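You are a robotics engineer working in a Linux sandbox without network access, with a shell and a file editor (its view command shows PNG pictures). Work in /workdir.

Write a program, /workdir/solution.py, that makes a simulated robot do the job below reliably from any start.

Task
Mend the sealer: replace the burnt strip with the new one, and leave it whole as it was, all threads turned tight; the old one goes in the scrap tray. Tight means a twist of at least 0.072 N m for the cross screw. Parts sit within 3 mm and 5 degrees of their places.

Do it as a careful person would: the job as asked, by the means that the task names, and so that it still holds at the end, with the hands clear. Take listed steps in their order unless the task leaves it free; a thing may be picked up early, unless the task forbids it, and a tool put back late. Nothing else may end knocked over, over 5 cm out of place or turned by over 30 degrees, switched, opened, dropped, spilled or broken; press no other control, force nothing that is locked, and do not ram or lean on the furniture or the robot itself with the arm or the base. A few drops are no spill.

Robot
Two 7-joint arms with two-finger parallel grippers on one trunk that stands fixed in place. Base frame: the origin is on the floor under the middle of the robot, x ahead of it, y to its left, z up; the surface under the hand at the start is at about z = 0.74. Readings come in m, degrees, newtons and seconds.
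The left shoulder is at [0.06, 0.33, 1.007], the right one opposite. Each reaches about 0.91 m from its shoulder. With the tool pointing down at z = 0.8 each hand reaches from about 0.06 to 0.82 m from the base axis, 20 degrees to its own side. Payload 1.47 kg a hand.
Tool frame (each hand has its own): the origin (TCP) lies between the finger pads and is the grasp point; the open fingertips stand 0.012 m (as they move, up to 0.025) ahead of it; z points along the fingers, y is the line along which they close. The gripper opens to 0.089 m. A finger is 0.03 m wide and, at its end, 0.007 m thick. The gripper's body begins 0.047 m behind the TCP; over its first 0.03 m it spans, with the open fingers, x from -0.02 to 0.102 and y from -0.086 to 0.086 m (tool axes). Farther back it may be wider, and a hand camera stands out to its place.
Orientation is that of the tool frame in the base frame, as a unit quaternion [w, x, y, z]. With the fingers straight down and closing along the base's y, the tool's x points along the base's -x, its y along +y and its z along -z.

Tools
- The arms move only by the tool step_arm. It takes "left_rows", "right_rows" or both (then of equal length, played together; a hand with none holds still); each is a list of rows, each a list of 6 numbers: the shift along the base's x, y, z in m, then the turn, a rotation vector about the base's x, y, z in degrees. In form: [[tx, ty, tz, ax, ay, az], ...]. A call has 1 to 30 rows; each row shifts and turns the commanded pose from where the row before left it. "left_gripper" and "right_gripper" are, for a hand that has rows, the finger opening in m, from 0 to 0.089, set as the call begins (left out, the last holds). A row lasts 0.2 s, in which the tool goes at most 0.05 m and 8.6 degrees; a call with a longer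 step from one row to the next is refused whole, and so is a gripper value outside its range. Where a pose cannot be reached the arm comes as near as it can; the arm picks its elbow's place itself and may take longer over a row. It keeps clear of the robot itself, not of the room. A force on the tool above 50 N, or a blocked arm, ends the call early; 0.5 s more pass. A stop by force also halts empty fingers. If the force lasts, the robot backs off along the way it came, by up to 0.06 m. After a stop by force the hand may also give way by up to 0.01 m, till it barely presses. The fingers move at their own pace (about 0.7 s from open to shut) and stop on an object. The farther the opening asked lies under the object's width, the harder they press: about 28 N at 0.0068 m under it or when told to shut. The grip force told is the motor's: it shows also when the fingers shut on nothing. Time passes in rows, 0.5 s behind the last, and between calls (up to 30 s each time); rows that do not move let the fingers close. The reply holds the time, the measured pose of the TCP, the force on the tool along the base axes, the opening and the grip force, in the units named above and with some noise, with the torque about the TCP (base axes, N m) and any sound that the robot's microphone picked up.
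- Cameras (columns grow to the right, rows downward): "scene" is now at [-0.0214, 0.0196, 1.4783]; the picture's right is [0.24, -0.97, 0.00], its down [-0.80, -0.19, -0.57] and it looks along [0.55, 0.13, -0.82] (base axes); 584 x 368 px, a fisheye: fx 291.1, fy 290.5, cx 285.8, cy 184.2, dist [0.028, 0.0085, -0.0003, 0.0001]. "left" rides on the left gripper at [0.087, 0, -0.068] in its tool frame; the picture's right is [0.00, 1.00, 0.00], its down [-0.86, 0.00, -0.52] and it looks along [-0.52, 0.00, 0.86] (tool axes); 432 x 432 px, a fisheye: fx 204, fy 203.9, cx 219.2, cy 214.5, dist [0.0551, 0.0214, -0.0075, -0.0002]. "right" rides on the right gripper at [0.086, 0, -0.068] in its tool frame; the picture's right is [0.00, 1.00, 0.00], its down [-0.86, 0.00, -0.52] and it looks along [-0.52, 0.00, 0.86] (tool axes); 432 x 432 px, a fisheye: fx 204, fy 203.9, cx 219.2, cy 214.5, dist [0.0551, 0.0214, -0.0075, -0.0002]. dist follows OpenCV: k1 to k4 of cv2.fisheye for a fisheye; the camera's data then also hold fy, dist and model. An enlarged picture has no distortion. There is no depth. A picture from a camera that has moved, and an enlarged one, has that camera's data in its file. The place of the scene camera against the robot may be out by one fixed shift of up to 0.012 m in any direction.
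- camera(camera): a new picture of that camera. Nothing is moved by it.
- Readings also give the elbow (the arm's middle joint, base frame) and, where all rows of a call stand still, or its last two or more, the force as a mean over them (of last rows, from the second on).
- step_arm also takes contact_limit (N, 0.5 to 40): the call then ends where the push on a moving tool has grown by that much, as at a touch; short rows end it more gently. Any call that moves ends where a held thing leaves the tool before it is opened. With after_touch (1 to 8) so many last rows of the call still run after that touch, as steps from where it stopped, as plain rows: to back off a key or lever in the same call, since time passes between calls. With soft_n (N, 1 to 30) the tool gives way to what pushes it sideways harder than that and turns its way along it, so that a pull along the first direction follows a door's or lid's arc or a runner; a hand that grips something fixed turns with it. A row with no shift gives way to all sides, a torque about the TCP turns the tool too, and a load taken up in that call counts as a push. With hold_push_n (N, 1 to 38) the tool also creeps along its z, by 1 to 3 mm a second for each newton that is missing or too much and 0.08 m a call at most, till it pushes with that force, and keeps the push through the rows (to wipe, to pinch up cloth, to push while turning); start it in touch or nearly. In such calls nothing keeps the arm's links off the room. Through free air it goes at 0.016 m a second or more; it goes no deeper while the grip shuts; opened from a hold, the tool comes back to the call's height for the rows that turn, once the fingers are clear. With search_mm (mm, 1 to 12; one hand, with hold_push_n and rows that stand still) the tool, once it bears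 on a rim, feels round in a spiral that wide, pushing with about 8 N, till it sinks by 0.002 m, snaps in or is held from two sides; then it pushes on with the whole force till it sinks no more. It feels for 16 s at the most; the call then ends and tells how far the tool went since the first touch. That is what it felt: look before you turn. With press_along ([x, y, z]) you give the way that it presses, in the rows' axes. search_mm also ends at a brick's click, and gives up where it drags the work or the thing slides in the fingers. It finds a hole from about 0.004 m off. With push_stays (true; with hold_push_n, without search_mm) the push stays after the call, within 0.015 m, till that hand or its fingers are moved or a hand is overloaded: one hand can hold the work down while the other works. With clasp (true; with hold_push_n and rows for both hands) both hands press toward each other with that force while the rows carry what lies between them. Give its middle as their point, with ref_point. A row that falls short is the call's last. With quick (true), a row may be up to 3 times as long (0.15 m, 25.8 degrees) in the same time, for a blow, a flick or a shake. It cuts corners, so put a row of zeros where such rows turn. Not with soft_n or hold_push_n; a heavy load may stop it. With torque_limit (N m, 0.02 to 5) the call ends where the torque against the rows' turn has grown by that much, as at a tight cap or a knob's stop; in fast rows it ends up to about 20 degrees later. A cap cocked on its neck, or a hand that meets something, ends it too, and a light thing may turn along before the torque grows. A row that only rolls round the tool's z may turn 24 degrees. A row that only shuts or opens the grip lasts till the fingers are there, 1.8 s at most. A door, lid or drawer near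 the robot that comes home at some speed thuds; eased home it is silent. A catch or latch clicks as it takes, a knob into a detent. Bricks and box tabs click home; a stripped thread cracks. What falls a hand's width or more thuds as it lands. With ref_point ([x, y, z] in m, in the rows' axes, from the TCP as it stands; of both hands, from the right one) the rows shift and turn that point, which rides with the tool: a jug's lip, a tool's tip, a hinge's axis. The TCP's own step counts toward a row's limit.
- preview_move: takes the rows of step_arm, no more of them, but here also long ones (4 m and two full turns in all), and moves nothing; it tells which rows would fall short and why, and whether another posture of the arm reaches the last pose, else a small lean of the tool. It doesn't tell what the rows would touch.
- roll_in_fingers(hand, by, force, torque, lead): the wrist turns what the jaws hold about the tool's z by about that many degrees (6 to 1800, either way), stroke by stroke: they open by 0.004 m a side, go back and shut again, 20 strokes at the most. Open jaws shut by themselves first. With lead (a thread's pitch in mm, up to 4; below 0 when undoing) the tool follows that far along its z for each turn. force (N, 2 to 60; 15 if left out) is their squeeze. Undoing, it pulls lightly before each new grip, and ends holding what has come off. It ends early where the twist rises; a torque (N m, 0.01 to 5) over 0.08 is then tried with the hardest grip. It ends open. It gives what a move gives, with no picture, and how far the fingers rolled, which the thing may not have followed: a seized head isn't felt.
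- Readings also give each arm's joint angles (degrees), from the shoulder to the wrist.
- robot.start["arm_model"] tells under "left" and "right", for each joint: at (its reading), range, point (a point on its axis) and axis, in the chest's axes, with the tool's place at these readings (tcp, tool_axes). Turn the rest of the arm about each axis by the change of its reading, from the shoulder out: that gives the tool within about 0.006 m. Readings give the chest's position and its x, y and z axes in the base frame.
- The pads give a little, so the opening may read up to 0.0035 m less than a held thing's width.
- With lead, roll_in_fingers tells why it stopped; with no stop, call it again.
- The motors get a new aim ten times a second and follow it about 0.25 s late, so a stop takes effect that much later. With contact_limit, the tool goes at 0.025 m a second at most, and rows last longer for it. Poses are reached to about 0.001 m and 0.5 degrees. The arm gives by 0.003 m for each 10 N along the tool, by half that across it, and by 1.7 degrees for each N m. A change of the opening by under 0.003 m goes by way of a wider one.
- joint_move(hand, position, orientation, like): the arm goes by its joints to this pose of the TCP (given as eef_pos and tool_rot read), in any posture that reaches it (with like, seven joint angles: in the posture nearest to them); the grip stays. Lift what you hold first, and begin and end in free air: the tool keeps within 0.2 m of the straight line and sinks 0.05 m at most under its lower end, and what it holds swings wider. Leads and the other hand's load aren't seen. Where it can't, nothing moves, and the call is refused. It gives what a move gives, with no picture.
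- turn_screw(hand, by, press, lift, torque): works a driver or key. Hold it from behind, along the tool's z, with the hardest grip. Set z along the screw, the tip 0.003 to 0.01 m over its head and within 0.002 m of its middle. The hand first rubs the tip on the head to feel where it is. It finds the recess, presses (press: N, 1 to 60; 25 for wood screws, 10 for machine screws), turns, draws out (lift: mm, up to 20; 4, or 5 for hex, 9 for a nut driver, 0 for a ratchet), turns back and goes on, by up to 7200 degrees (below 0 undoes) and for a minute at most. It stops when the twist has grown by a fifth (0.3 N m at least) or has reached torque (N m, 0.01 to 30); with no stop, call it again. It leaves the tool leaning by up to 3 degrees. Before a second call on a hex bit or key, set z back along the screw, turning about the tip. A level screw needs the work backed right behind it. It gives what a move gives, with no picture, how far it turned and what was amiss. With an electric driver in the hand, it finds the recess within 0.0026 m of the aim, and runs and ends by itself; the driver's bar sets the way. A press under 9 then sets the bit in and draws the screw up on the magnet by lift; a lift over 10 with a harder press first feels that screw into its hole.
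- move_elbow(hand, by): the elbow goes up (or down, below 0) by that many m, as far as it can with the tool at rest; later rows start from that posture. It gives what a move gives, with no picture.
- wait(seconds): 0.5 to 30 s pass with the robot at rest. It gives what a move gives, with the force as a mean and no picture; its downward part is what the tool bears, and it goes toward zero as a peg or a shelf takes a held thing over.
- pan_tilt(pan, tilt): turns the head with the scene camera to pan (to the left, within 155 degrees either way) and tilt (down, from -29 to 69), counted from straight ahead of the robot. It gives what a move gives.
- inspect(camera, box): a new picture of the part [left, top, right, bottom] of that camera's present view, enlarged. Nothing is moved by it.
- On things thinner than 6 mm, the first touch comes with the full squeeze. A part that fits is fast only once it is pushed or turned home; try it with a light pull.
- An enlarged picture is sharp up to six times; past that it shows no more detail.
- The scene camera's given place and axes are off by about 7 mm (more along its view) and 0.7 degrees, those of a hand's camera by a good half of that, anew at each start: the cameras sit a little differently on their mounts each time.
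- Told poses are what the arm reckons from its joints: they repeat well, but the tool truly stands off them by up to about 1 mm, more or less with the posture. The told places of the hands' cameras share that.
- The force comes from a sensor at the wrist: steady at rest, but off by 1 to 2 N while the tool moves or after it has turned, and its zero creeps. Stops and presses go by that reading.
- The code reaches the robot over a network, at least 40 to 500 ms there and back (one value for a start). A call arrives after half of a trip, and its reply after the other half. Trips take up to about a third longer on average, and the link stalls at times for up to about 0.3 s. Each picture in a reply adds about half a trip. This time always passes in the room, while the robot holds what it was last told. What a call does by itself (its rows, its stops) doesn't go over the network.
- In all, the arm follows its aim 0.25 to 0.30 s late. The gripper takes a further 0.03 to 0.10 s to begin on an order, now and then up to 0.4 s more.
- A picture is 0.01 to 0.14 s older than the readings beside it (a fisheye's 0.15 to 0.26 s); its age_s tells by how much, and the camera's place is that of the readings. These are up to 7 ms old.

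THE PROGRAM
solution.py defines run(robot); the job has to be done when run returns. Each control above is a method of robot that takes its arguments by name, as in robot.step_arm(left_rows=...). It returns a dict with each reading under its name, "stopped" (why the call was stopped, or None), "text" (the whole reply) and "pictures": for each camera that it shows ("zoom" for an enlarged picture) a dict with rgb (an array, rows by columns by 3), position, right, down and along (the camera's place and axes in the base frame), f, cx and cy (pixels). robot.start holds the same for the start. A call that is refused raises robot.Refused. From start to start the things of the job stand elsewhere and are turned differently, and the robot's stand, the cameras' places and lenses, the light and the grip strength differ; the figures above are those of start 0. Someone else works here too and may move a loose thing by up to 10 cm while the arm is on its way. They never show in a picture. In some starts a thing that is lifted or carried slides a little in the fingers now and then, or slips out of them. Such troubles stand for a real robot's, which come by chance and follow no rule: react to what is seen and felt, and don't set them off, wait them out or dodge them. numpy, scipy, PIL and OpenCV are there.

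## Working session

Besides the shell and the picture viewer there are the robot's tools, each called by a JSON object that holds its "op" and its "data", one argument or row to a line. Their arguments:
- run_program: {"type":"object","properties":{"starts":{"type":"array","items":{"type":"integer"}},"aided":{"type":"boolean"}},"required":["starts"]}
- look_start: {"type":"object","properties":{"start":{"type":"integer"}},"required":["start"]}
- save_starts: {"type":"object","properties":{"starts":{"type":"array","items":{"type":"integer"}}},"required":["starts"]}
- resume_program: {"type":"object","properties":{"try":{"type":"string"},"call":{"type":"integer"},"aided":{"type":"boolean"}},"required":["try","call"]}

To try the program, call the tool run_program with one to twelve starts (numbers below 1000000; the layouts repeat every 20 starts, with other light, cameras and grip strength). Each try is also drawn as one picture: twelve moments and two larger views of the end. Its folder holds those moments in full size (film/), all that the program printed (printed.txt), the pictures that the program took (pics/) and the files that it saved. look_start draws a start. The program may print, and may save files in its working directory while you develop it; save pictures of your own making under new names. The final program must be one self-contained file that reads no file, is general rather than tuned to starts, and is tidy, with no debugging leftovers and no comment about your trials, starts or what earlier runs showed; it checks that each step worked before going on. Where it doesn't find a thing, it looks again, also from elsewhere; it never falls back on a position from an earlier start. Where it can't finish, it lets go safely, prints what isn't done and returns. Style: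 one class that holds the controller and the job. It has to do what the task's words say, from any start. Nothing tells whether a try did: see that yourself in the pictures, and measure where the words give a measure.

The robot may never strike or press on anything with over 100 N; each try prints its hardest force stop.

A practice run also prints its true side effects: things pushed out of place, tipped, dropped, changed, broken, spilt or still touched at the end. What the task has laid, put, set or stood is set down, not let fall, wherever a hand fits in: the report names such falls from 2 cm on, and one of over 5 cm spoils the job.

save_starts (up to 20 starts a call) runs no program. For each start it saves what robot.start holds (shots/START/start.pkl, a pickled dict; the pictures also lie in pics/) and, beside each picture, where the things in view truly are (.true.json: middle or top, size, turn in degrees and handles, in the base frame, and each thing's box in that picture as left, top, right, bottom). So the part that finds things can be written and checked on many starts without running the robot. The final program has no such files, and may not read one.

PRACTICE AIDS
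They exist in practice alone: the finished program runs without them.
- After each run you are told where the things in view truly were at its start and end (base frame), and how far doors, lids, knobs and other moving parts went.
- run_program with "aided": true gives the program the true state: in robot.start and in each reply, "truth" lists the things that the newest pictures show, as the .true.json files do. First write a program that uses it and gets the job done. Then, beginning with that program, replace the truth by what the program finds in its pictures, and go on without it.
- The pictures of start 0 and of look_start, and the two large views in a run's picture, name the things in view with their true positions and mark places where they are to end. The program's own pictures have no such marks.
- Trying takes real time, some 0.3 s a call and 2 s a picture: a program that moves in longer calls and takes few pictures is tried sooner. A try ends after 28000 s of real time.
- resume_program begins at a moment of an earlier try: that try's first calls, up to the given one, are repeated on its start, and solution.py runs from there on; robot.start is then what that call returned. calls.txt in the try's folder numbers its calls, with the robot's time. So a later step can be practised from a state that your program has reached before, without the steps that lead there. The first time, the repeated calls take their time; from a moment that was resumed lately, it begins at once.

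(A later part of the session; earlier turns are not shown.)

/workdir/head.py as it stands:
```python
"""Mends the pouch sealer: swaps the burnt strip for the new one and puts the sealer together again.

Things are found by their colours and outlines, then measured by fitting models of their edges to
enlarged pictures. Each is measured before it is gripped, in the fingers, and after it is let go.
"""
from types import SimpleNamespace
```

```bash
cd /workdir && cat build.sh && wc -l head.py vis.py parts.py job.py devjob.py && cat runs/018_start0/log.txt | head -80
```

```text
#!/bin/bash
# ./build.sh            -> final program ; ./build.sh "RESUME=None; LAST=4" -> with dev hooks
cd /workdir
if [ -z "$1" ]; then cat head.py vis.py parts.py job.py > solution.py
else (cat head.py vis.py parts.py job.py; echo; echo "RESUME=None; LAST=None; SAVE_BELOW=0.72; KEEP_BELOW=0.55; LETGO=False; $1"; cat devjob.py) > solution.py; fi
python3 -c "import solution"
    7 head.py
  421 vis.py
  121 parts.py
  713 job.py
   68 devjob.py
 1330 total
   0      0 STEP 0 find the sealer and the tools real 0
   1      1    pan_t r 0 [ 434.9 -158.4 1050.4] [ 0. -0.  0.] F [0.0, -0.1, -0.1] w 88.9 [73, -18, -42, 117, -12, 78, -145] 
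   3      5    step_ l 13 [ 330.3  500.5 1138.7] [-0.1  0.1 90. ] F [0.3, 0.0, 0.0] w 88.9 [41, -48, -41, 113, -30, 105, -88] 
   4      7    step_ l 5 [ 330.   499.3 1050. ] [ 0.   0.1 89.8] F [-0.1, 0.3, 0.1] w 88.9  
   5     10    step_ r 13 [ 329.3 -500.5 1049.9] [  0.4  -0.  -89.8] F [2.4, 1.4, -1.6] w 88.9 [27, -46, -41, 130, -28, 88, -93] 
   7     10 fit1 body  0.28 moved [-20.8   -3.38  -1.1    0.     0.     5.27] at [ 392.8    33.38  812.9    -0.     -0.   -174.73]
   7     10 fit2 body  0.37 moved [18.8  -3.28 -0.09  0.    0.   -1.67] at [390.8   26.72 813.91   0.     0.    -1.67]
   9     10 fit3 body  0.34 moved [19.52 -6.34 -0.81  0.    0.   -0.22] at [391.36  27.18 813.19   0.     0.    -1.64]
   9     10 fit4 body  0.26 moved [-19.76   0.96  -0.04   0.     0.     5.35] at [ 391.73   32.55  813.96   -0.     -0.   -176.07]
  10     10 fit5 body  0.13 moved [-29.71  -4.42  -0.18   0.     0.    -1.38] at [310.19 -97.69 813.82   0.     0.    -2.79]
  10     10 fit6 body  0.09 moved [-14.4    6.44  -0.36   0.     0.    -1.61] at [ 354.24 -100.8   813.64    0.      0.    176.97]
  11     10 fit7 body  0.12 moved [ 19.11 -12.55   0.07   0.     0.    -0.51] at [ 627.69 -501.27  814.07    0.      0.    -89.8 ]
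  11     10 fit8 body  0.11 moved [-19.15  12.55   0.01   0.     0.    -0.51] at [ 627.68 -501.31  814.01    0.      0.     90.2 ]
  12     10 fit9 body  0.13 moved [ 41.87 -27.22   0.06   0.     0.    -4.72] at [ 190.13 -206.78  814.06    0.      0.    175.28]
  12     10 fit10 body  0.10 moved [-2.51  3.48 -0.11  0.    0.    0.46] at [ 229.49 -230.52  813.89    0.      0.      0.46]
  14     10 fit11 body  0.27 moved [-20.75  -3.39  -1.03   0.     0.     5.25] at [ 392.75   33.39  812.97   -0.     -0.   -174.75]
  14     10 fit12 body  0.35 moved [18.66 -3.31 -0.11  0.    0.   -1.72] at [390.66  26.69 813.89   0.     0.    -1.72]
  15     10 fit13 body  0.20 moved [-38.84  15.79  -0.12   0.     0.    -1.59] at [410.84  90.21 813.88   0.     0.   178.41]
  15     10 fit14 body  0.05 moved [ -9.44 -28.27  -0.47   0.     0.    -0.36] at [362.56  77.73 813.53   0.     0.    -0.36]
  16     24    step_ l 7 [ 360.2  299.9 1050.3] [ 0.4 -0.4 90. ] F [0.1, 0.5, 0.0] w 88.9  
  17     25    step_ l 2 [ 359.8  300.1 1019.4] [-0.1  0.1 90. ] F [-0.3, 0.2, 0.1] w 88.9  
  19     25 fit15 body  0.03 moved [-36.83  11.3    0.25   0.     0.    -0.29] at [ 313.35  228.53  814.25   -0.     -0.   -177.46]
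  19     25 fit16 body  0.06 moved [-15.97  20.33  -0.73   0.     0.    -2.05] at [259.05 257.52 813.27   0.     0.     0.79]
  20     25 fit17 body  0.20 moved [36.93 23.15  0.01  0.    0.   -5.51] at [833.91 518.66 814.01   0.     0.   157.48]
  20     25 fit18 body  0.14 moved [33.42 -9.31 -0.3   0.    0.   -2.93] at [905.24 511.32 813.7    0.     0.   -19.94]
  21     29    step_ l 2 [ 359.9  300.4 1050.3] [-0.3 -0.  89.8] F [0.1, 0.1, -0.1] w 88.9  
  22     32    step_ l 7 [ 329.4  500.  1050.2] [-0.4  0.3 89.8] F [0.0, 0.0, 0.3] w 88.9  
  23     38    step_ r 27 [ 356.9  255.4 1050.7] [  0.1   0.3 -90.2] F [2.2, 1.5, -1.5] w 88.9 [61, 52, 8, 26, -7, 102, -25] right hand out of reach, approached as far as the arm can: row 26 (row 26: the arm is stretched; short by 0.014 m and 0.0 degrees)
  23     38 TROUBLE the right arm fell short of its aim
  24     39    pan_t r 0 [ 357.2  254.9 1050.2] [ -0.    0.1 -90.2] F [2.2, 1.1, -1.8] w 88.9 [61, 52, 8, 26, -7, 102, -25] 
  26     46    step_ r 26 [ 331.2 -498.9 1049.9] [  0.1   0.3 -90.2] F [2.1, 1.3, -2.0] w 88.9 [28, -46, -41, 130, -28, 88, -92] 
  28     46 fit19 body  0.27 moved [-21.07  -3.33  -1.16   0.     0.     5.31] at [ 393.07   33.33  812.84   -0.     -0.   -174.69]
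  28     46 fit20 body  0.36 moved [18.7  -3.32 -0.07  0.    0.   -1.7 ] at [390.7   26.68 813.93   0.     0.    -1.7 ]
  30     46 fit21 body  0.35 moved [19.54 -6.35 -0.84  0.    0.   -0.22] at [391.38  27.16 813.16   0.     0.    -1.64]
  30     46 fit22 body  0.26 moved [-19.15   0.22   0.53   0.     0.     5.41] at [ 391.14   33.31  814.53   -0.     -0.   -176.  ]
  31     46 fit23 body  0.13 moved [-29.95  -4.3   -0.01   0.     0.    -1.34] at [309.95 -97.56 813.99   0.     0.    -2.76]
  31     46 fit24 body  0.11 moved [-14.15   6.35  -0.24   0.     0.    -1.54] at [ 353.99 -100.7   813.76    0.      0.    177.05]
  32     46 fit25 body  0.12 moved [ 19.1  -12.44   0.08   0.     0.    -0.51] at [ 627.8  -501.26  814.08    0.      0.    -89.81]
  32     46 fit26 body  0.12 moved [-19.14  12.52   0.03   0.     0.    -0.52] at [ 627.72 -501.29  814.03    0.      0.     90.19]
  33     46 fit27 body  0.13 moved [ 41.74 -27.6   -0.04   0.     0.    -4.41] at [ 190.26 -206.4   813.96    0.      0.    175.59]
  33     46 fit28 body  0.10 moved [-2.59  3.53 -0.09  0.    0.    0.45] at [ 229.41 -230.47  813.91    0.      0.      0.45]
  35     46 fit29 body  0.27 moved [-20.5   -3.11  -0.78   0.     0.     5.27] at [ 392.5    33.11  813.22   -0.     -0.   -174.73]
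  35     46 fit30 body  0.37 moved [18.72 -3.25 -0.15  0.    0.   -1.71] at [390.72  26.75 813.85   0.     0.    -1.71]
  36     46 fit31 body  0.21 moved [-39.16  15.99  -0.06   0.     0.    -1.71] at [411.16  90.01 813.94   0.     0.   178.29]
  36     46 fit32 body  0.05 moved [ -9.39 -28.14  -0.56   0.     0.    -0.37] at [362.61  77.86 813.44   0.     0.    -0.37]
  37     59    step_ l 7 [ 360.1  299.4 1050.9] [ 0.  -0.  90.5] F [0.2, 0.1, 0.2] w 88.9  
  38     60    step_ l 2 [ 359.7  301.3 1019.8] [ 0.1  0.3 89.8] F [-0.2, 0.1, 0.0] w 88.9  
  40     60 fit33 body  0.06 moved [16.57  9.38 -0.12  0.    0.   -1.63] at [ 259.91  227.81  813.88   -0.     -0.   -178.79]
  40     60 fit34 body  0.07 moved [-16.02  20.18  -0.7    0.     0.    -2.11] at [259.   257.36 813.3    0.     0.     0.72]
  41     60 fit35 body  0.22 moved [35.63 30.33 -0.04  0.    0.   -5.87] at [833.05 511.42 813.96   0.     0.   157.12]
  41     60 fit36 body  0.14 moved [ 41.09 -23.67   0.32   0.     0.     0.19] at [908.37 495.35 814.32   0.     0.   -16.82]
  42     65    step_ l 2 [ 359.3  301.  1049.9] [-0.1  0.1 89.9] F [-0.1, 0.2, -0.3] w 88.9  
  43     67    step_ l 7 [ 330.   499.4 1049.4] [ 0.  -0.  89.9] F [0.0, 0.0, -0.3] w 88.9  
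  44     73    step_ r 27 [ 359.2  256.  1049.7] [  0.1   0.3 -89.8] F [2.5, 1.3, -1.8] w 88.9 [62, 53, 5, 23, -4, 103, -26] right hand out of reach, approached as far as the arm can: row 26 (row 26: the arm is stretched; short by 0.015 m and 0.0 degrees)
  44     73 TROUBLE the right arm fell short of its aim
  45     75    pan_t r 0 [ 359.4  255.7 1049.8] [  0.1   0.3 -89.8] F [2.1, 1.2, -1.7] w 88.9 [62, 53, 5, 23, -4, 103, -26] 
  47     82    step_ r 26 [ 330.3 -501.9 1049.5] [ -0.1   0.1 -89.8] F [2.3, 1.1, -1.9] w 88.9 [25, -45, -40, 130, -27, 87, -94] 
  48     82    step_ r 1 [ 330.  -500.2 1050.6] [  0.4  -0.3 -90.4] F [1.9, 1.0, -1.8] w 88.9  
  50     82 fit37 body  0.27 moved [-21.09  -3.34  -1.18   0.     0.     5.28] at [ 393.09   33.34  812.82   -0.     -0.   -174.72]
  50     82 fit38 body  0.35 moved [18.9  -3.18 -0.28  0.    0.   -1.68] at [390.9   26.82 813.72   0.     0.    -1.68]
  52     82 fit39 body  0.36 moved [19.64 -6.28 -0.93  0.    0.   -0.21] at [391.48  27.23 813.07   0.     0.    -1.63]
  52     82 fit40 body  0.26 moved [-19.19   0.58   0.47   0.     0.     5.43] at [ 391.16   32.94  814.47   -0.     -0.   -175.99]
  53     82 fit41 body  0.12 moved [-29.73  -4.46  -0.3    0.     0.    -1.38] at [310.16 -97.72 813.7    0.     0.    -2.79]
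  53     82 fit42 body  0.07 moved [-14.02   7.07   0.1    0.     0.    -1.51] at [ 353.84 -101.42  814.1     0.      0.    177.07]
  54     82 fit43 body  0.12 moved [ 19.12 -12.58   0.07   0.     0.    -0.5 ] at [ 627.66 -501.28  814.07    0.      0.    -89.79]
  54     82 fit44 body  0.12 moved [-19.13  12.59   0.06   0.     0.    -0.5 ] at [ 627.64 -501.29  814.06    0.      0.     90.21]
  55     82 fit45 body  0.12 moved [ 41.73 -28.62   0.02   0.     0.    -4.78] at [ 190.27 -205.38  814.02    0.      0.    175.22]
  55     82 fit46 body  0.10 moved [-2.52  3.51 -0.1   0.    0.    0.49] at [ 229.48 -230.49  813.9     0.      0.      0.49]
  57     82 fit47 body  0.26 moved [-20.66  -3.49  -1.06   0.     0.     5.24] at [ 392.66   33.49  812.94   -0.     -0.   -174.76]
  57     82 fit48 body  0.35 moved [18.81 -3.15 -0.27  0.    0.   -1.71] at [390.81  26.85 813.73   0.     0.    -1.71]
  58     82 fit49 body  0.20 moved [-38.94  15.88  -0.09   0.     0.    -1.62] at [410.94  90.12 813.91   0.     0.   178.38]
  58     82 fit50 body  0.05 moved [ -9.48 -28.29  -0.51   0.     0.    -0.34] at [362.52  77.71 813.49   0.     0.    -0.34]
  59     96    step_ l 7 [ 360.9  299.5 1050.1] [ 0.3 -0.3 89.8] F [0.2, 0.3, 0.0] w 88.9  
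  60     97    step_ l 2 [ 359.5  300.7 1019.5] [-0.3  0.3 90.4] F [0.1, 0.6, -0.1] w 88.9  
  62     97 fit51 body  0.04 moved [16.56  5.65 -0.07  0.    0.   -1.63] at [ 259.74  231.53  813.93   -0.     -0.   -178.79]
  62     97 fit52 body  0.05 moved [-17.86 -27.06  -0.51   0.     0.    -2.06] at [259.5  210.09 813.49   0.     0.     0.78]
  63     97 fit53 body  0.15 moved [30.93 22.81  0.05  0.    0.   -0.97] at [832.43 519.46 814.05   0.     0.   164.86]
  63     97 fit54 body  0.16 moved [ 39.2  -29.8   -0.29   0.     0.    -5.26] at [898.71 495.51 813.71   0.     0.   -19.43]
  64    101    step_ l 2 [ 359.1  300.4 1050.3] [-0.4  0.1 90.3] F [-0.1, 0.3, -0.3] w 88.9  
  65    104    step_ l 7 [ 330.   500.7 1050.1] [ 0.   0.1 89.8] F [0.0, 0.1, 0.0] w 88.9  
```

```bash
cd /workdir && cat head.py vis.py
```

```text
"""Mends the pouch sealer: swaps the burnt strip for the new one and puts the sealer together again.

Things are found by their colours and outlines, then measured by fitting models of their edges to
enlarged pictures. Each is measured before it is gripped, in the fingers, and after it is let go.
"""
from types import SimpleNamespace

import cv2
import numpy as np
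from scipy.spatial.transform import Rotation

MM = 0.001


# ---------------------------------------------------------------- poses (4 x 4 matrices)

def shift(x=0.0, y=0.0, z=0.0):
    pose = np.eye(4)
    pose[:3, 3] = x, y, z
    return pose


def turn(x=0.0, y=0.0, z=0.0):
    """A turn by a rotation vector in degrees."""
    pose = np.eye(4)
    pose[:3, :3] = Rotation.from_rotvec([x, y, z], degrees=True).as_matrix()
    return pose


def inv(pose):
    back = np.eye(4)
    back[:3, :3] = pose[:3, :3].T
    back[:3, 3] = -pose[:3, :3].T @ pose[:3, 3]
    return back


def nudge(pose, by):
    """The pose shifted (mm) and turned (degrees) in its own axes."""
    return pose @ shift(*np.multiply(by[:3], MM)) @ turn(*by[3:])


def raised(pose, by):
    return shift(z=by) @ pose


def apply(pose, points):
    return np.asarray(points, float) @ pose[:3, :3].T + pose[:3, 3]


def rotvec(pose):
    return Rotation.from_matrix(pose[:3, :3]).as_rotvec(degrees=True)


def apart(pose, other):
    """Where the other pose lies in the first one's axes, in mm and degrees."""
    step = inv(pose) @ other
    return np.r_[step[:3, 3] / MM, rotvec(step)]


def unit(v):
    return v / np.maximum(np.linalg.norm(v, axis=-1, keepdims=True), 1e-12)


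def dot(a, b):
    return (a * b).sum(-1, keepdims=True)


def heading(pose):
    """How far the pose is turned about the vertical, in degrees, going by its y axis."""
    return np.degrees(np.arctan2(-pose[0, 1], pose[1, 1]))


# ---------------------------------------------------------------- shapes (sizes in mm)
# A shape is a list of solids, which hide what lies behind them, and a table of points on its edges.
# A row of the table holds: the point, the edge's direction, the normals of the two faces that meet
# there, the edge's rounding, +-1 for the two flanks of a turned part, and such a flank's slope.

EYE = np.eye(3)


def edge(start, end, first, second, rounding=0.0, flank=0, slope=0.0):
    start, end = np.array(start, float), np.array(end, float)
    length = np.linalg.norm(end - start)
    count = int(np.clip(length / 1.5, 3, 12 + length / 8))
    steps = (np.arange(count) + 1.0) / (count + 1)
    rows = np.tile(np.r_[start * MM, unit(end - start), first, second, rounding * MM, flank, slope], (count, 1))
    rows[:, :3] += np.outer(steps, end - start) * MM
    rows[:, 12] += steps * length * slope * MM
    return rows


def rim(middle, axis, radius, first, second):
    """A round edge; its faces' normals are given as (along the axis, outward)."""
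    angles = np.linspace(0, 2 * np.pi, int(np.clip(6 * radius, 20, 40)), endpoint=False)
    out = np.outer(np.cos(angles), EYE[(axis + 1) % 3]) + np.outer(np.sin(angles), EYE[(axis + 2) % 3])
    faces = [along * EYE[axis] + outward * out for along, outward in (first, second)]
    return np.hstack([np.add(middle, out * radius) * MM, np.cross(EYE[axis], out), *faces, 0 * out])


def block(x, y, z, rounding=0.0, without=""):
    """A box; 'without' names faces or edges that do not show, such as "z-" or "x+y-"."""
    span, edges = np.array([x, y, z], float), []
    for a in range(3):
        b, c = sorted({0, 1, 2} - {a})
        for i, j in ((0, 0), (0, 1), (1, 0), (1, 1)):
            names = "xyz"[b] + "-+"[i], "xyz"[c] + "-+"[j]
            if not {names[0], names[1], names[0] + names[1]} & set(without.split()):
                first, second = (2 * i - 1) * EYE[b], (2 * j - 1) * EYE[c]
                corner = span[b, i] * EYE[b] + span[c, j] * EYE[c] - rounding * (first + second)
                edges.append(edge(corner + (span[a, 0] + rounding) * EYE[a],
                                  corner + (span[a, 1] - rounding) * EYE[a], first, second, rounding))
    return [((span + 0.3 * rounding * np.array([1, -1])) * MM, None)], edges


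def lathe(axis, middle, profile, rims=(), flanks=None):
    """A turned part: (place along the axis, radius) pairs, and which corners and stretches show."""
    profile = np.array(profile, float)
    places = np.add(middle, np.outer(profile[:, 0], EYE[axis]))
    steps = np.diff(profile, axis=0)
    normals = np.vstack([(-1, 0), unit(steps[:, ::-1] * (-1, 1)), (1, 0)])
    solids, edges = [], [rim(places[i], axis, profile[i, 1], normals[i], normals[i + 1]) for i in rims]
    for i in np.flatnonzero(steps[:, 0] > 0):
        across = profile[i:i + 2, 1].min() * (1 - EYE[axis])
        solids.append((np.array([places[i] - across, places[i + 1] + across]).T * MM, axis))
        if flanks is None or i in flanks:
            edges += [edge(*places[i:i + 2], np.zeros(3), np.zeros(3), profile[i, 1], side, steps[i, 1] / steps[i, 0])
                      for side in (-1, 1)]
    return solids, edges


def hole(middle, axis, radius, side):
    return [], [rim(middle, axis, radius, (side, 0), (side, 0))]


def line(start, end, face=(0, 0, 1)):
    return [], [edge(start, end, face, face)]


def bulk(x, y, z):
    """A box that only hides things."""
    return [(np.array([x, y, z], float) * MM, None)], []


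def shape(*pieces):
    edges = [rows for piece in pieces for rows in piece[1]]
    return {"solids": [solid for piece in pieces for solid in piece[0]],
            "edges": np.vstack(edges) if edges else np.zeros((0, 15))}


def hidden(points, eye, solids, margin):
    """Which of the points are hidden from the eye by solids that have grown by the margin."""
    rays = eye - points
    rays[np.abs(rays) < 1e-9] = 1e-9
    result = np.zeros(len(points), bool)
    for span, axis in solids:
        low, high = (span[:, 0] - margin - points) / rays, (span[:, 1] + margin - points) / rays
        enter, leave = np.minimum(low, high).max(1), np.maximum(low, high).min(1)
        if axis is not None:
            flat = 1 - EYE[axis]
            p, d = (points - span.mean(1)) * flat, rays * flat
            radius = (span[axis - 1, 1] - span[axis - 1, 0]) / 2 + margin
            a, b = (d * d).sum(1), (p * d).sum(1)
            root = np.sqrt(np.maximum(b * b - a * ((p * p).sum(1) - radius ** 2), 0))
            enter, leave = np.maximum(enter, (-b - root) / a), np.minimum(leave, (-b + root) / a)
        result |= np.maximum(enter, 0) < np.minimum(leave, 1)
    return result


def filling(form):
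    """Points that fill a shape's solids."""
    ticks = [[np.linspace(low, high, min(int((high - low) / 0.008) + 2, 10)) for low, high in span]
             for span, _ in form["solids"]]
    return np.vstack([np.stack(np.meshgrid(*axes), -1).reshape(-1, 3) for axes in ticks])


def touches(points, form, margin):
    spans = np.array([span for span, _ in form["solids"]])
    low, high = spans[..., 0] - margin, spans[..., 1] + margin
    points = points[((points > low.min(0)) & (points < high.max(0))).all(1), None]
    return bool(((points > low) & (points < high)).all(2).any())


def contour(rows, eye):
    """Where rows of an edge table lie and run as seen from the eye, and whether they face it."""
    base, along, first, second, rounding, flank, slope = np.split(rows, [3, 6, 9, 12, 13, 14], axis=1)
    sight = unit(eye - base)
    faces = (dot(sight, first) > 0.03).astype(int) + (dot(sight, second) > 0.03)
    across, bisector = unit(np.cross(along, sight)), unit(first + second)
    toward = np.cross(across, along)
    lean = np.clip(slope * dot(sight, along) / np.maximum(dot(sight, toward), 1e-6), -1, 1)
    side = np.where(flank != 0, flank, np.sign(dot(across, bisector)))
    out = np.where(faces == 2, bisector, side * across * np.sqrt(1 - lean ** 2) + toward * lean)
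    shows = ((flank != 0) & (np.abs(lean) < 0.9)) | (faces == 1) | ((faces == 2) & (rounding < 1.1 * MM))
    return base + rounding * out, unit(along + slope * out), shows[:, 0]


def outline(form, eye):
    """The edge points of a shape that show from the eye (in the shape's axes): places and directions."""
    points, directions, shows = contour(form["edges"], eye)
    shows &= ~hidden(points, eye, form["solids"], -0.3 * MM)
    return points[shows], directions[shows]


# ---------------------------------------------------------------- pictures

SURE, PASSABLE = 0.72, 0.5


def project(view, points):
    """Pixels of points that are given in the camera's axes."""
    lens, depth = view["lens"], points[..., 2:]
    if lens.get("model") != "fisheye":
        return points[..., :2] / np.maximum(depth, 1e-3) * lens["f"] + (lens["cx"], lens["cy"])
    off = np.linalg.norm(points[..., :2], axis=-1, keepdims=True)
    angle = np.arctan2(off, depth)
    bent = angle * np.polyval([*lens["dist"][::-1], 1], angle ** 2)
    return points[..., :2] * bent / np.maximum(off, 1e-9) * (lens["f"], lens["fy"]) + (lens["cx"], lens["cy"])


def sample(image, pixels):
    grid = pixels.reshape(-1, pixels.shape[-2], 2).astype(np.float32)
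    values = cv2.remap(image, grid, None, cv2.INTER_LINEAR, borderMode=cv2.BORDER_REPLICATE)
    return values.reshape(*pixels.shape[:-1], -1)


def inside(view, pixels, margin=3):
    rows, columns = view["image"].shape[:2]
    result = (pixels > margin).all(-1) & (pixels < (columns - 1 - margin, rows - 1 - margin)).all(-1)
    if view["lens"].get("model") == "fisheye":
        middle = view["lens"]["cx"], view["lens"]["cy"]
        result &= np.linalg.norm(pixels - middle, axis=-1) < 1.1 * view["lens"]["f"]
    return result


def make_view(picture):
    told = np.eye(4)
    told[:3, :3] = Rotation.from_matrix(np.array([picture[k] for k in ("right", "down", "along")]).T).as_matrix()
    told[:3, 3] = picture["position"]
    image = cv2.GaussianBlur(np.asarray(picture["rgb"], np.float32), (0, 0), 0.8)
    return {"told": told, "image": image, "lens": {k: v for k, v in picture.items() if k != "rgb"}}


def expected_edges(view, form, seen, covers):
    """Where a shape's edges should show: points, pixels, normals and pixels per mm.

    'seen' is the shape's pose in the camera's axes; 'covers' lists (shape, such a pose, margin).
    """
    points, along = outline(form, inv(seen)[:3, 3])
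    near = apply(seen, points)
    pixels = project(view, near)
    keep = inside(view, pixels) & (near[:, 2] > 0.01)
    for other, pose, margin in covers:
        back = inv(pose)
        keep &= ~hidden(apply(back, near), back[:3, 3], other["solids"], margin)
    points, near, pixels = points[keep], near[keep], pixels[keep]
    along = along[keep] @ seen[:3, :3].T
    normals = unit(project(view, near + 1e-4 * along) - pixels)[:, ::-1] * (1, -1)
    moved = project(view, near + 1e-4 * unit(np.cross(along, near))) - pixels
    return points, pixels, normals, np.abs((moved * normals).sum(1)) * 10


def find_edges(view, pixels, normals, reach):
    """For each pixel: how far along its normal the likeliest edge within reach lies, and how clear it is."""
    steps = np.arange(-np.ceil(reach.max()) - 2, np.ceil(reach.max()) + 2.1, 0.5)
    tangents = normals[:, ::-1] * (1, -1)
    profile = sum(sample(view["image"], (pixels + k * tangents)[:, None] + steps[:, None] * normals[:, None])
                  for k in (-1.5, 0, 1.5)) / 3
    slope = np.linalg.norm(profile[:, 4:] - profile[:, :-4], axis=2) / 2
    slope *= 150 / (profile[:, 2:-2].mean(2) + 50)
    left, middle, right, steps = slope[:, :-2], slope[:, 1:-1], slope[:, 2:], steps[3:-3]
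    peak = (middle >= left) & (middle > right) & (np.abs(steps) <= reach[:, None])
    merit = peak * np.sqrt(middle) * np.exp(-(steps / reach[:, None]) ** 2)
    best = np.arange(len(pixels)), merit.argmax(1)
    bend = np.minimum(left[best] - 2 * middle[best] + right[best], -1e-6)
    offsets = steps[best[1]] + np.clip(0.25 * (left[best] - right[best]) / bend, -0.25, 0.25)
    strength = middle[best] * peak[best]
    return offsets, strength ** 2 / (strength ** 2 + 4.0 ** 2)


def adjust(terms, doubt, reaches=(2.5, 1.5, 1.0, 0.6, 0.4)):
    """Finds the numbers for which shapes best match the edges in pictures.

    A term is (view, shape, place, covers); place(numbers) is the shape's pose in the camera's axes.
    'doubt' tells how far each number may lie from zero. Returns the numbers and a mark from 0 to 1:
    the share of edge points found where they should be, for the number that is borne out worst.
    """
    doubt = np.array(doubt, float)
    free, numbers = np.flatnonzero(doubt > 0), np.zeros(len(doubt))
    for reach in reaches:
        slopes, gaps, clear, widths = [], [], [], []
        for view, form, place, covers in terms:
            points, pixels, normals, scale = expected_edges(view, form, place(numbers), covers)
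            if len(points) < 3:
                continue
            width = np.maximum(reach * scale, 1.5 + reach)
            offsets, clearness = find_edges(view, pixels, normals, width)
            moved = [project(view, apply(place(numbers + 0.01 * np.eye(len(doubt))[k]), points)) for k in free]
            noise = np.hypot(0.4, 0.12 * scale)
            slopes.append(((np.array(moved) - pixels) * normals).sum(2).T / 0.01 / noise[:, None])
            gaps.append(offsets / noise)
            widths.append(width / noise)
            clear.append(clearness)
        if sum(map(len, gaps)) < 15:
            return numbers, 0.0
        slopes, gaps, clear, widths = map(np.concatenate, (slopes, gaps, clear, widths))
        step = np.zeros(len(free))
        for _ in range(6):
            weights = 0.2 * clear / (1 + ((gaps - slopes @ step) / (0.4 * widths)) ** 2) ** 2
            normal = slopes.T @ (slopes * weights[:, None]) + np.diag(doubt[free] ** -2.0)
            step = np.linalg.solve(normal, slopes.T @ (weights * gaps) - numbers[free] / doubt[free] ** 2)
        numbers[free] += step
    found = (clear > 0.3) & (np.abs(gaps - slopes @ step) < 2.0)
    bearing = (slopes * doubt[free])[:, free < 3] ** 2
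    return numbers, float(((found @ bearing + 2 * found.mean()) / (bearing.sum(0) + 2)).min())


def grain(image):
    """Per pixel, the doubled direction of the edge there, as a vector of length 0 to 1."""
    level = 150 / (image.mean(2, keepdims=True) + 50) / 8
    gx, gy = (cv2.Sobel(image, cv2.CV_32F, dx, 1 - dx) * level for dx in (1, 0))
    total = (gx * gx + gy * gy).sum(2) + 6.0 ** 2
    return np.dstack([(gx * gx - gy * gy).sum(2) / total, 2 * (gx * gy).sum(2) / total])


def scan(terms, span):
    """Tries a grid of nudges up to the span (one turn at most) and gives the best few that differ.

    A term is (view, shape, its pose in the camera's axes, covers).
    """
    span = np.array(span, float)
    step = max(0.6, span[:3].max() / 12, np.prod(span[:3]) ** (1 / 3) / 5)
    ticks = [np.arange(-np.ceil(s / step), np.ceil(s / step) + 1) * step for s in span[:3]]
    shifts = np.stack(np.meshgrid(*ticks), -1).reshape(-1, 3)
    size = np.abs(terms[0][1]["edges"][:, :3]).max() / MM
    halves = int(np.ceil(np.radians(span[3:].max()) * size / (2 * step)))
    turns = np.outer(np.arange(-halves, halves + 1) / max(halves, 1), span[3:] * (span[3:] == span[3:].max()))
    scores = np.zeros((len(turns), len(shifts)))
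    for view, form, seen, covers in terms:
        points, _, normals, scale = expected_edges(view, form, seen, covers)
        if len(points) < 3:
            continue
        field = cv2.GaussianBlur(grain(view["image"]), (0, 0), 0.3 + 0.4 * step * np.median(scale))
        every = slice(None, None, 1 + len(points) // 200)
        points, (nx, ny) = points[every], normals[every].T
        for score, spin in zip(scores, turns):
            pixels = project(view, apply(seen, apply(turn(*spin), points) + shifts[:, None] * MM))
            found = sample(field, pixels)
            score += ((found[..., 0] * (nx * nx - ny * ny) + found[..., 1] * 2 * nx * ny) * inside(view, pixels)).sum(1)
    best = []
    for _ in range(3):
        i, j = np.unravel_index(scores.argmax(), scores.shape)
        best.append(np.r_[shifts[j], turns[i]])
        scores[:, np.linalg.norm(shifts - shifts[j], axis=1) < 2.5 * step] = -np.inf
    return best


def best_nudge(terms, doubt, span=None):
    """The step (a pose, in the shape's axes) after which a shape matches best, and its mark; terms as for scan."""
    def refine(by):
        numbers, mark = adjust([(view, form, lambda n, start=nudge(seen, by): nudge(start, n), covers)
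                                for view, form, seen, covers in terms], doubt)
        return nudge(nudge(np.eye(4), by), numbers), mark

    results = [refine(np.zeros(6))]
    if results[0][1] < SURE and span is not None and terms:
        results += [refine(by) for by in scan(terms, span)]
    return max(results, key=lambda result: result[1])


def tint(image, white):
    """Redness, yellowness and brightness, measured against the board's colour."""
    r, g, b = np.moveaxis(image / white + 0.03, -1, 0)
    return np.stack([(r - g) / (r + g), (g - b) / (g + b), 0.25 * np.log((r + g + b) / 3)], -1)


def stencil(paint, angle, cell):
    """For patches of paint turned by an angle: a filter for each colour, and one for their edges."""
    border = 2.5 * cell
    half = int(max(np.hypot(x + border, max(-low, high) + border) for _, x, low, high in paint) / cell) + 1
    rows, columns = np.mgrid[-half:half + 1, -half:half + 1] * cell
    cos, sin = np.cos(np.radians(angle)), np.sin(np.radians(angle))
    across, along = cos * columns + sin * rows, cos * rows - sin * columns
    outside, edges = {}, 0
    for colour, x, low, high in paint:
        sides, ends = np.abs(across) - x, np.maximum(low - along, along - high)
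        outside[colour] = np.minimum(outside.get(colour, np.inf), np.maximum(sides, ends))
        edges = edges + np.where(sides > ends, 1, -2) * np.maximum(1 - np.abs(np.maximum(sides, ends)) / cell, 0)
    filters = {}
    for colour in set(outside) & set(COLOURS):
        within, around = outside[colour] <= 0, (outside[colour] > 0.7 * cell) & (outside[colour] < border)
        filters[colour] = (within / within.sum() - 0.7 * around / around.sum()).astype(np.float32)
    edges = edges / np.abs(edges).sum()
    return filters, [(edges * weight).astype(np.float32) for weight in (cos * cos - sin * sin, 2 * cos * sin)]


def sightings(view, paint, height, cell, covers):
    """The likeliest places (score, x, y, angle) of a painted thing on the level plane at that height."""
    grid = np.stack(np.meshgrid(np.arange(0.1, 0.95, cell * MM), np.arange(-0.65, 0.75, cell * MM), [height]), -1)[:, :, 0]
    near = apply(inv(view["pose"]), grid)
    pixels = project(view, near)
    free = inside(view, pixels) & (near[..., 2] > 0.02)
    if free.sum() < 100:
        return []
    crop = tuple(slice(index.min(), index.max() + 1) for index in np.nonzero(free))
    grid, near, free = grid[crop], near[crop], free[crop]
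    image = sample(view["image"], pixels[crop])
    light = image[free].sum(1)
    white = image[free][light >= np.percentile(light, 75)].mean(0)
    for other, pose, margin in covers:
        back = inv(pose)
        free[free] = ~hidden(apply(back, near[free]), back[:3, 3], other["solids"], margin)
    tints, edges = tint(image, white), grain(image) * free[..., None]
    likeness = {colour: (free * np.exp(-(((tints - COLOURS[colour]) / 0.2) ** 2).sum(-1))).astype(np.float32)
                for colour, *_ in paint if colour in COLOURS}
    length = max(max(-low, high) for _, _, low, high in paint)
    best, angles = np.full(free.shape, -1.0), np.zeros(free.shape)
    for angle in np.linspace(-180, 180, int(np.clip(3 * length / cell, 12, 150)), endpoint=False):
        filters, edge_filters = stencil(paint, angle, cell)
        score = sum(cv2.filter2D(edges[..., k], -1, edge_filters[k], borderType=cv2.BORDER_CONSTANT) for k in (0, 1))
        for colour, weights in filters.items():
            score += 2 / len(filters) * cv2.filter2D(likeness[colour], -1, weights, borderType=cv2.BORDER_CONSTANT)
        angles[score > best], best = angle, np.maximum(best, score)
    found = []
    for _ in range(4):
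        peak = np.unravel_index(best.argmax(), best.shape)
        found.append((best[peak], *grid[peak][:2], angles[peak]))
        best[np.linalg.norm(grid - grid[peak], axis=-1) < max(0.012, 0.4 * length * MM)] = -1
    return found
```

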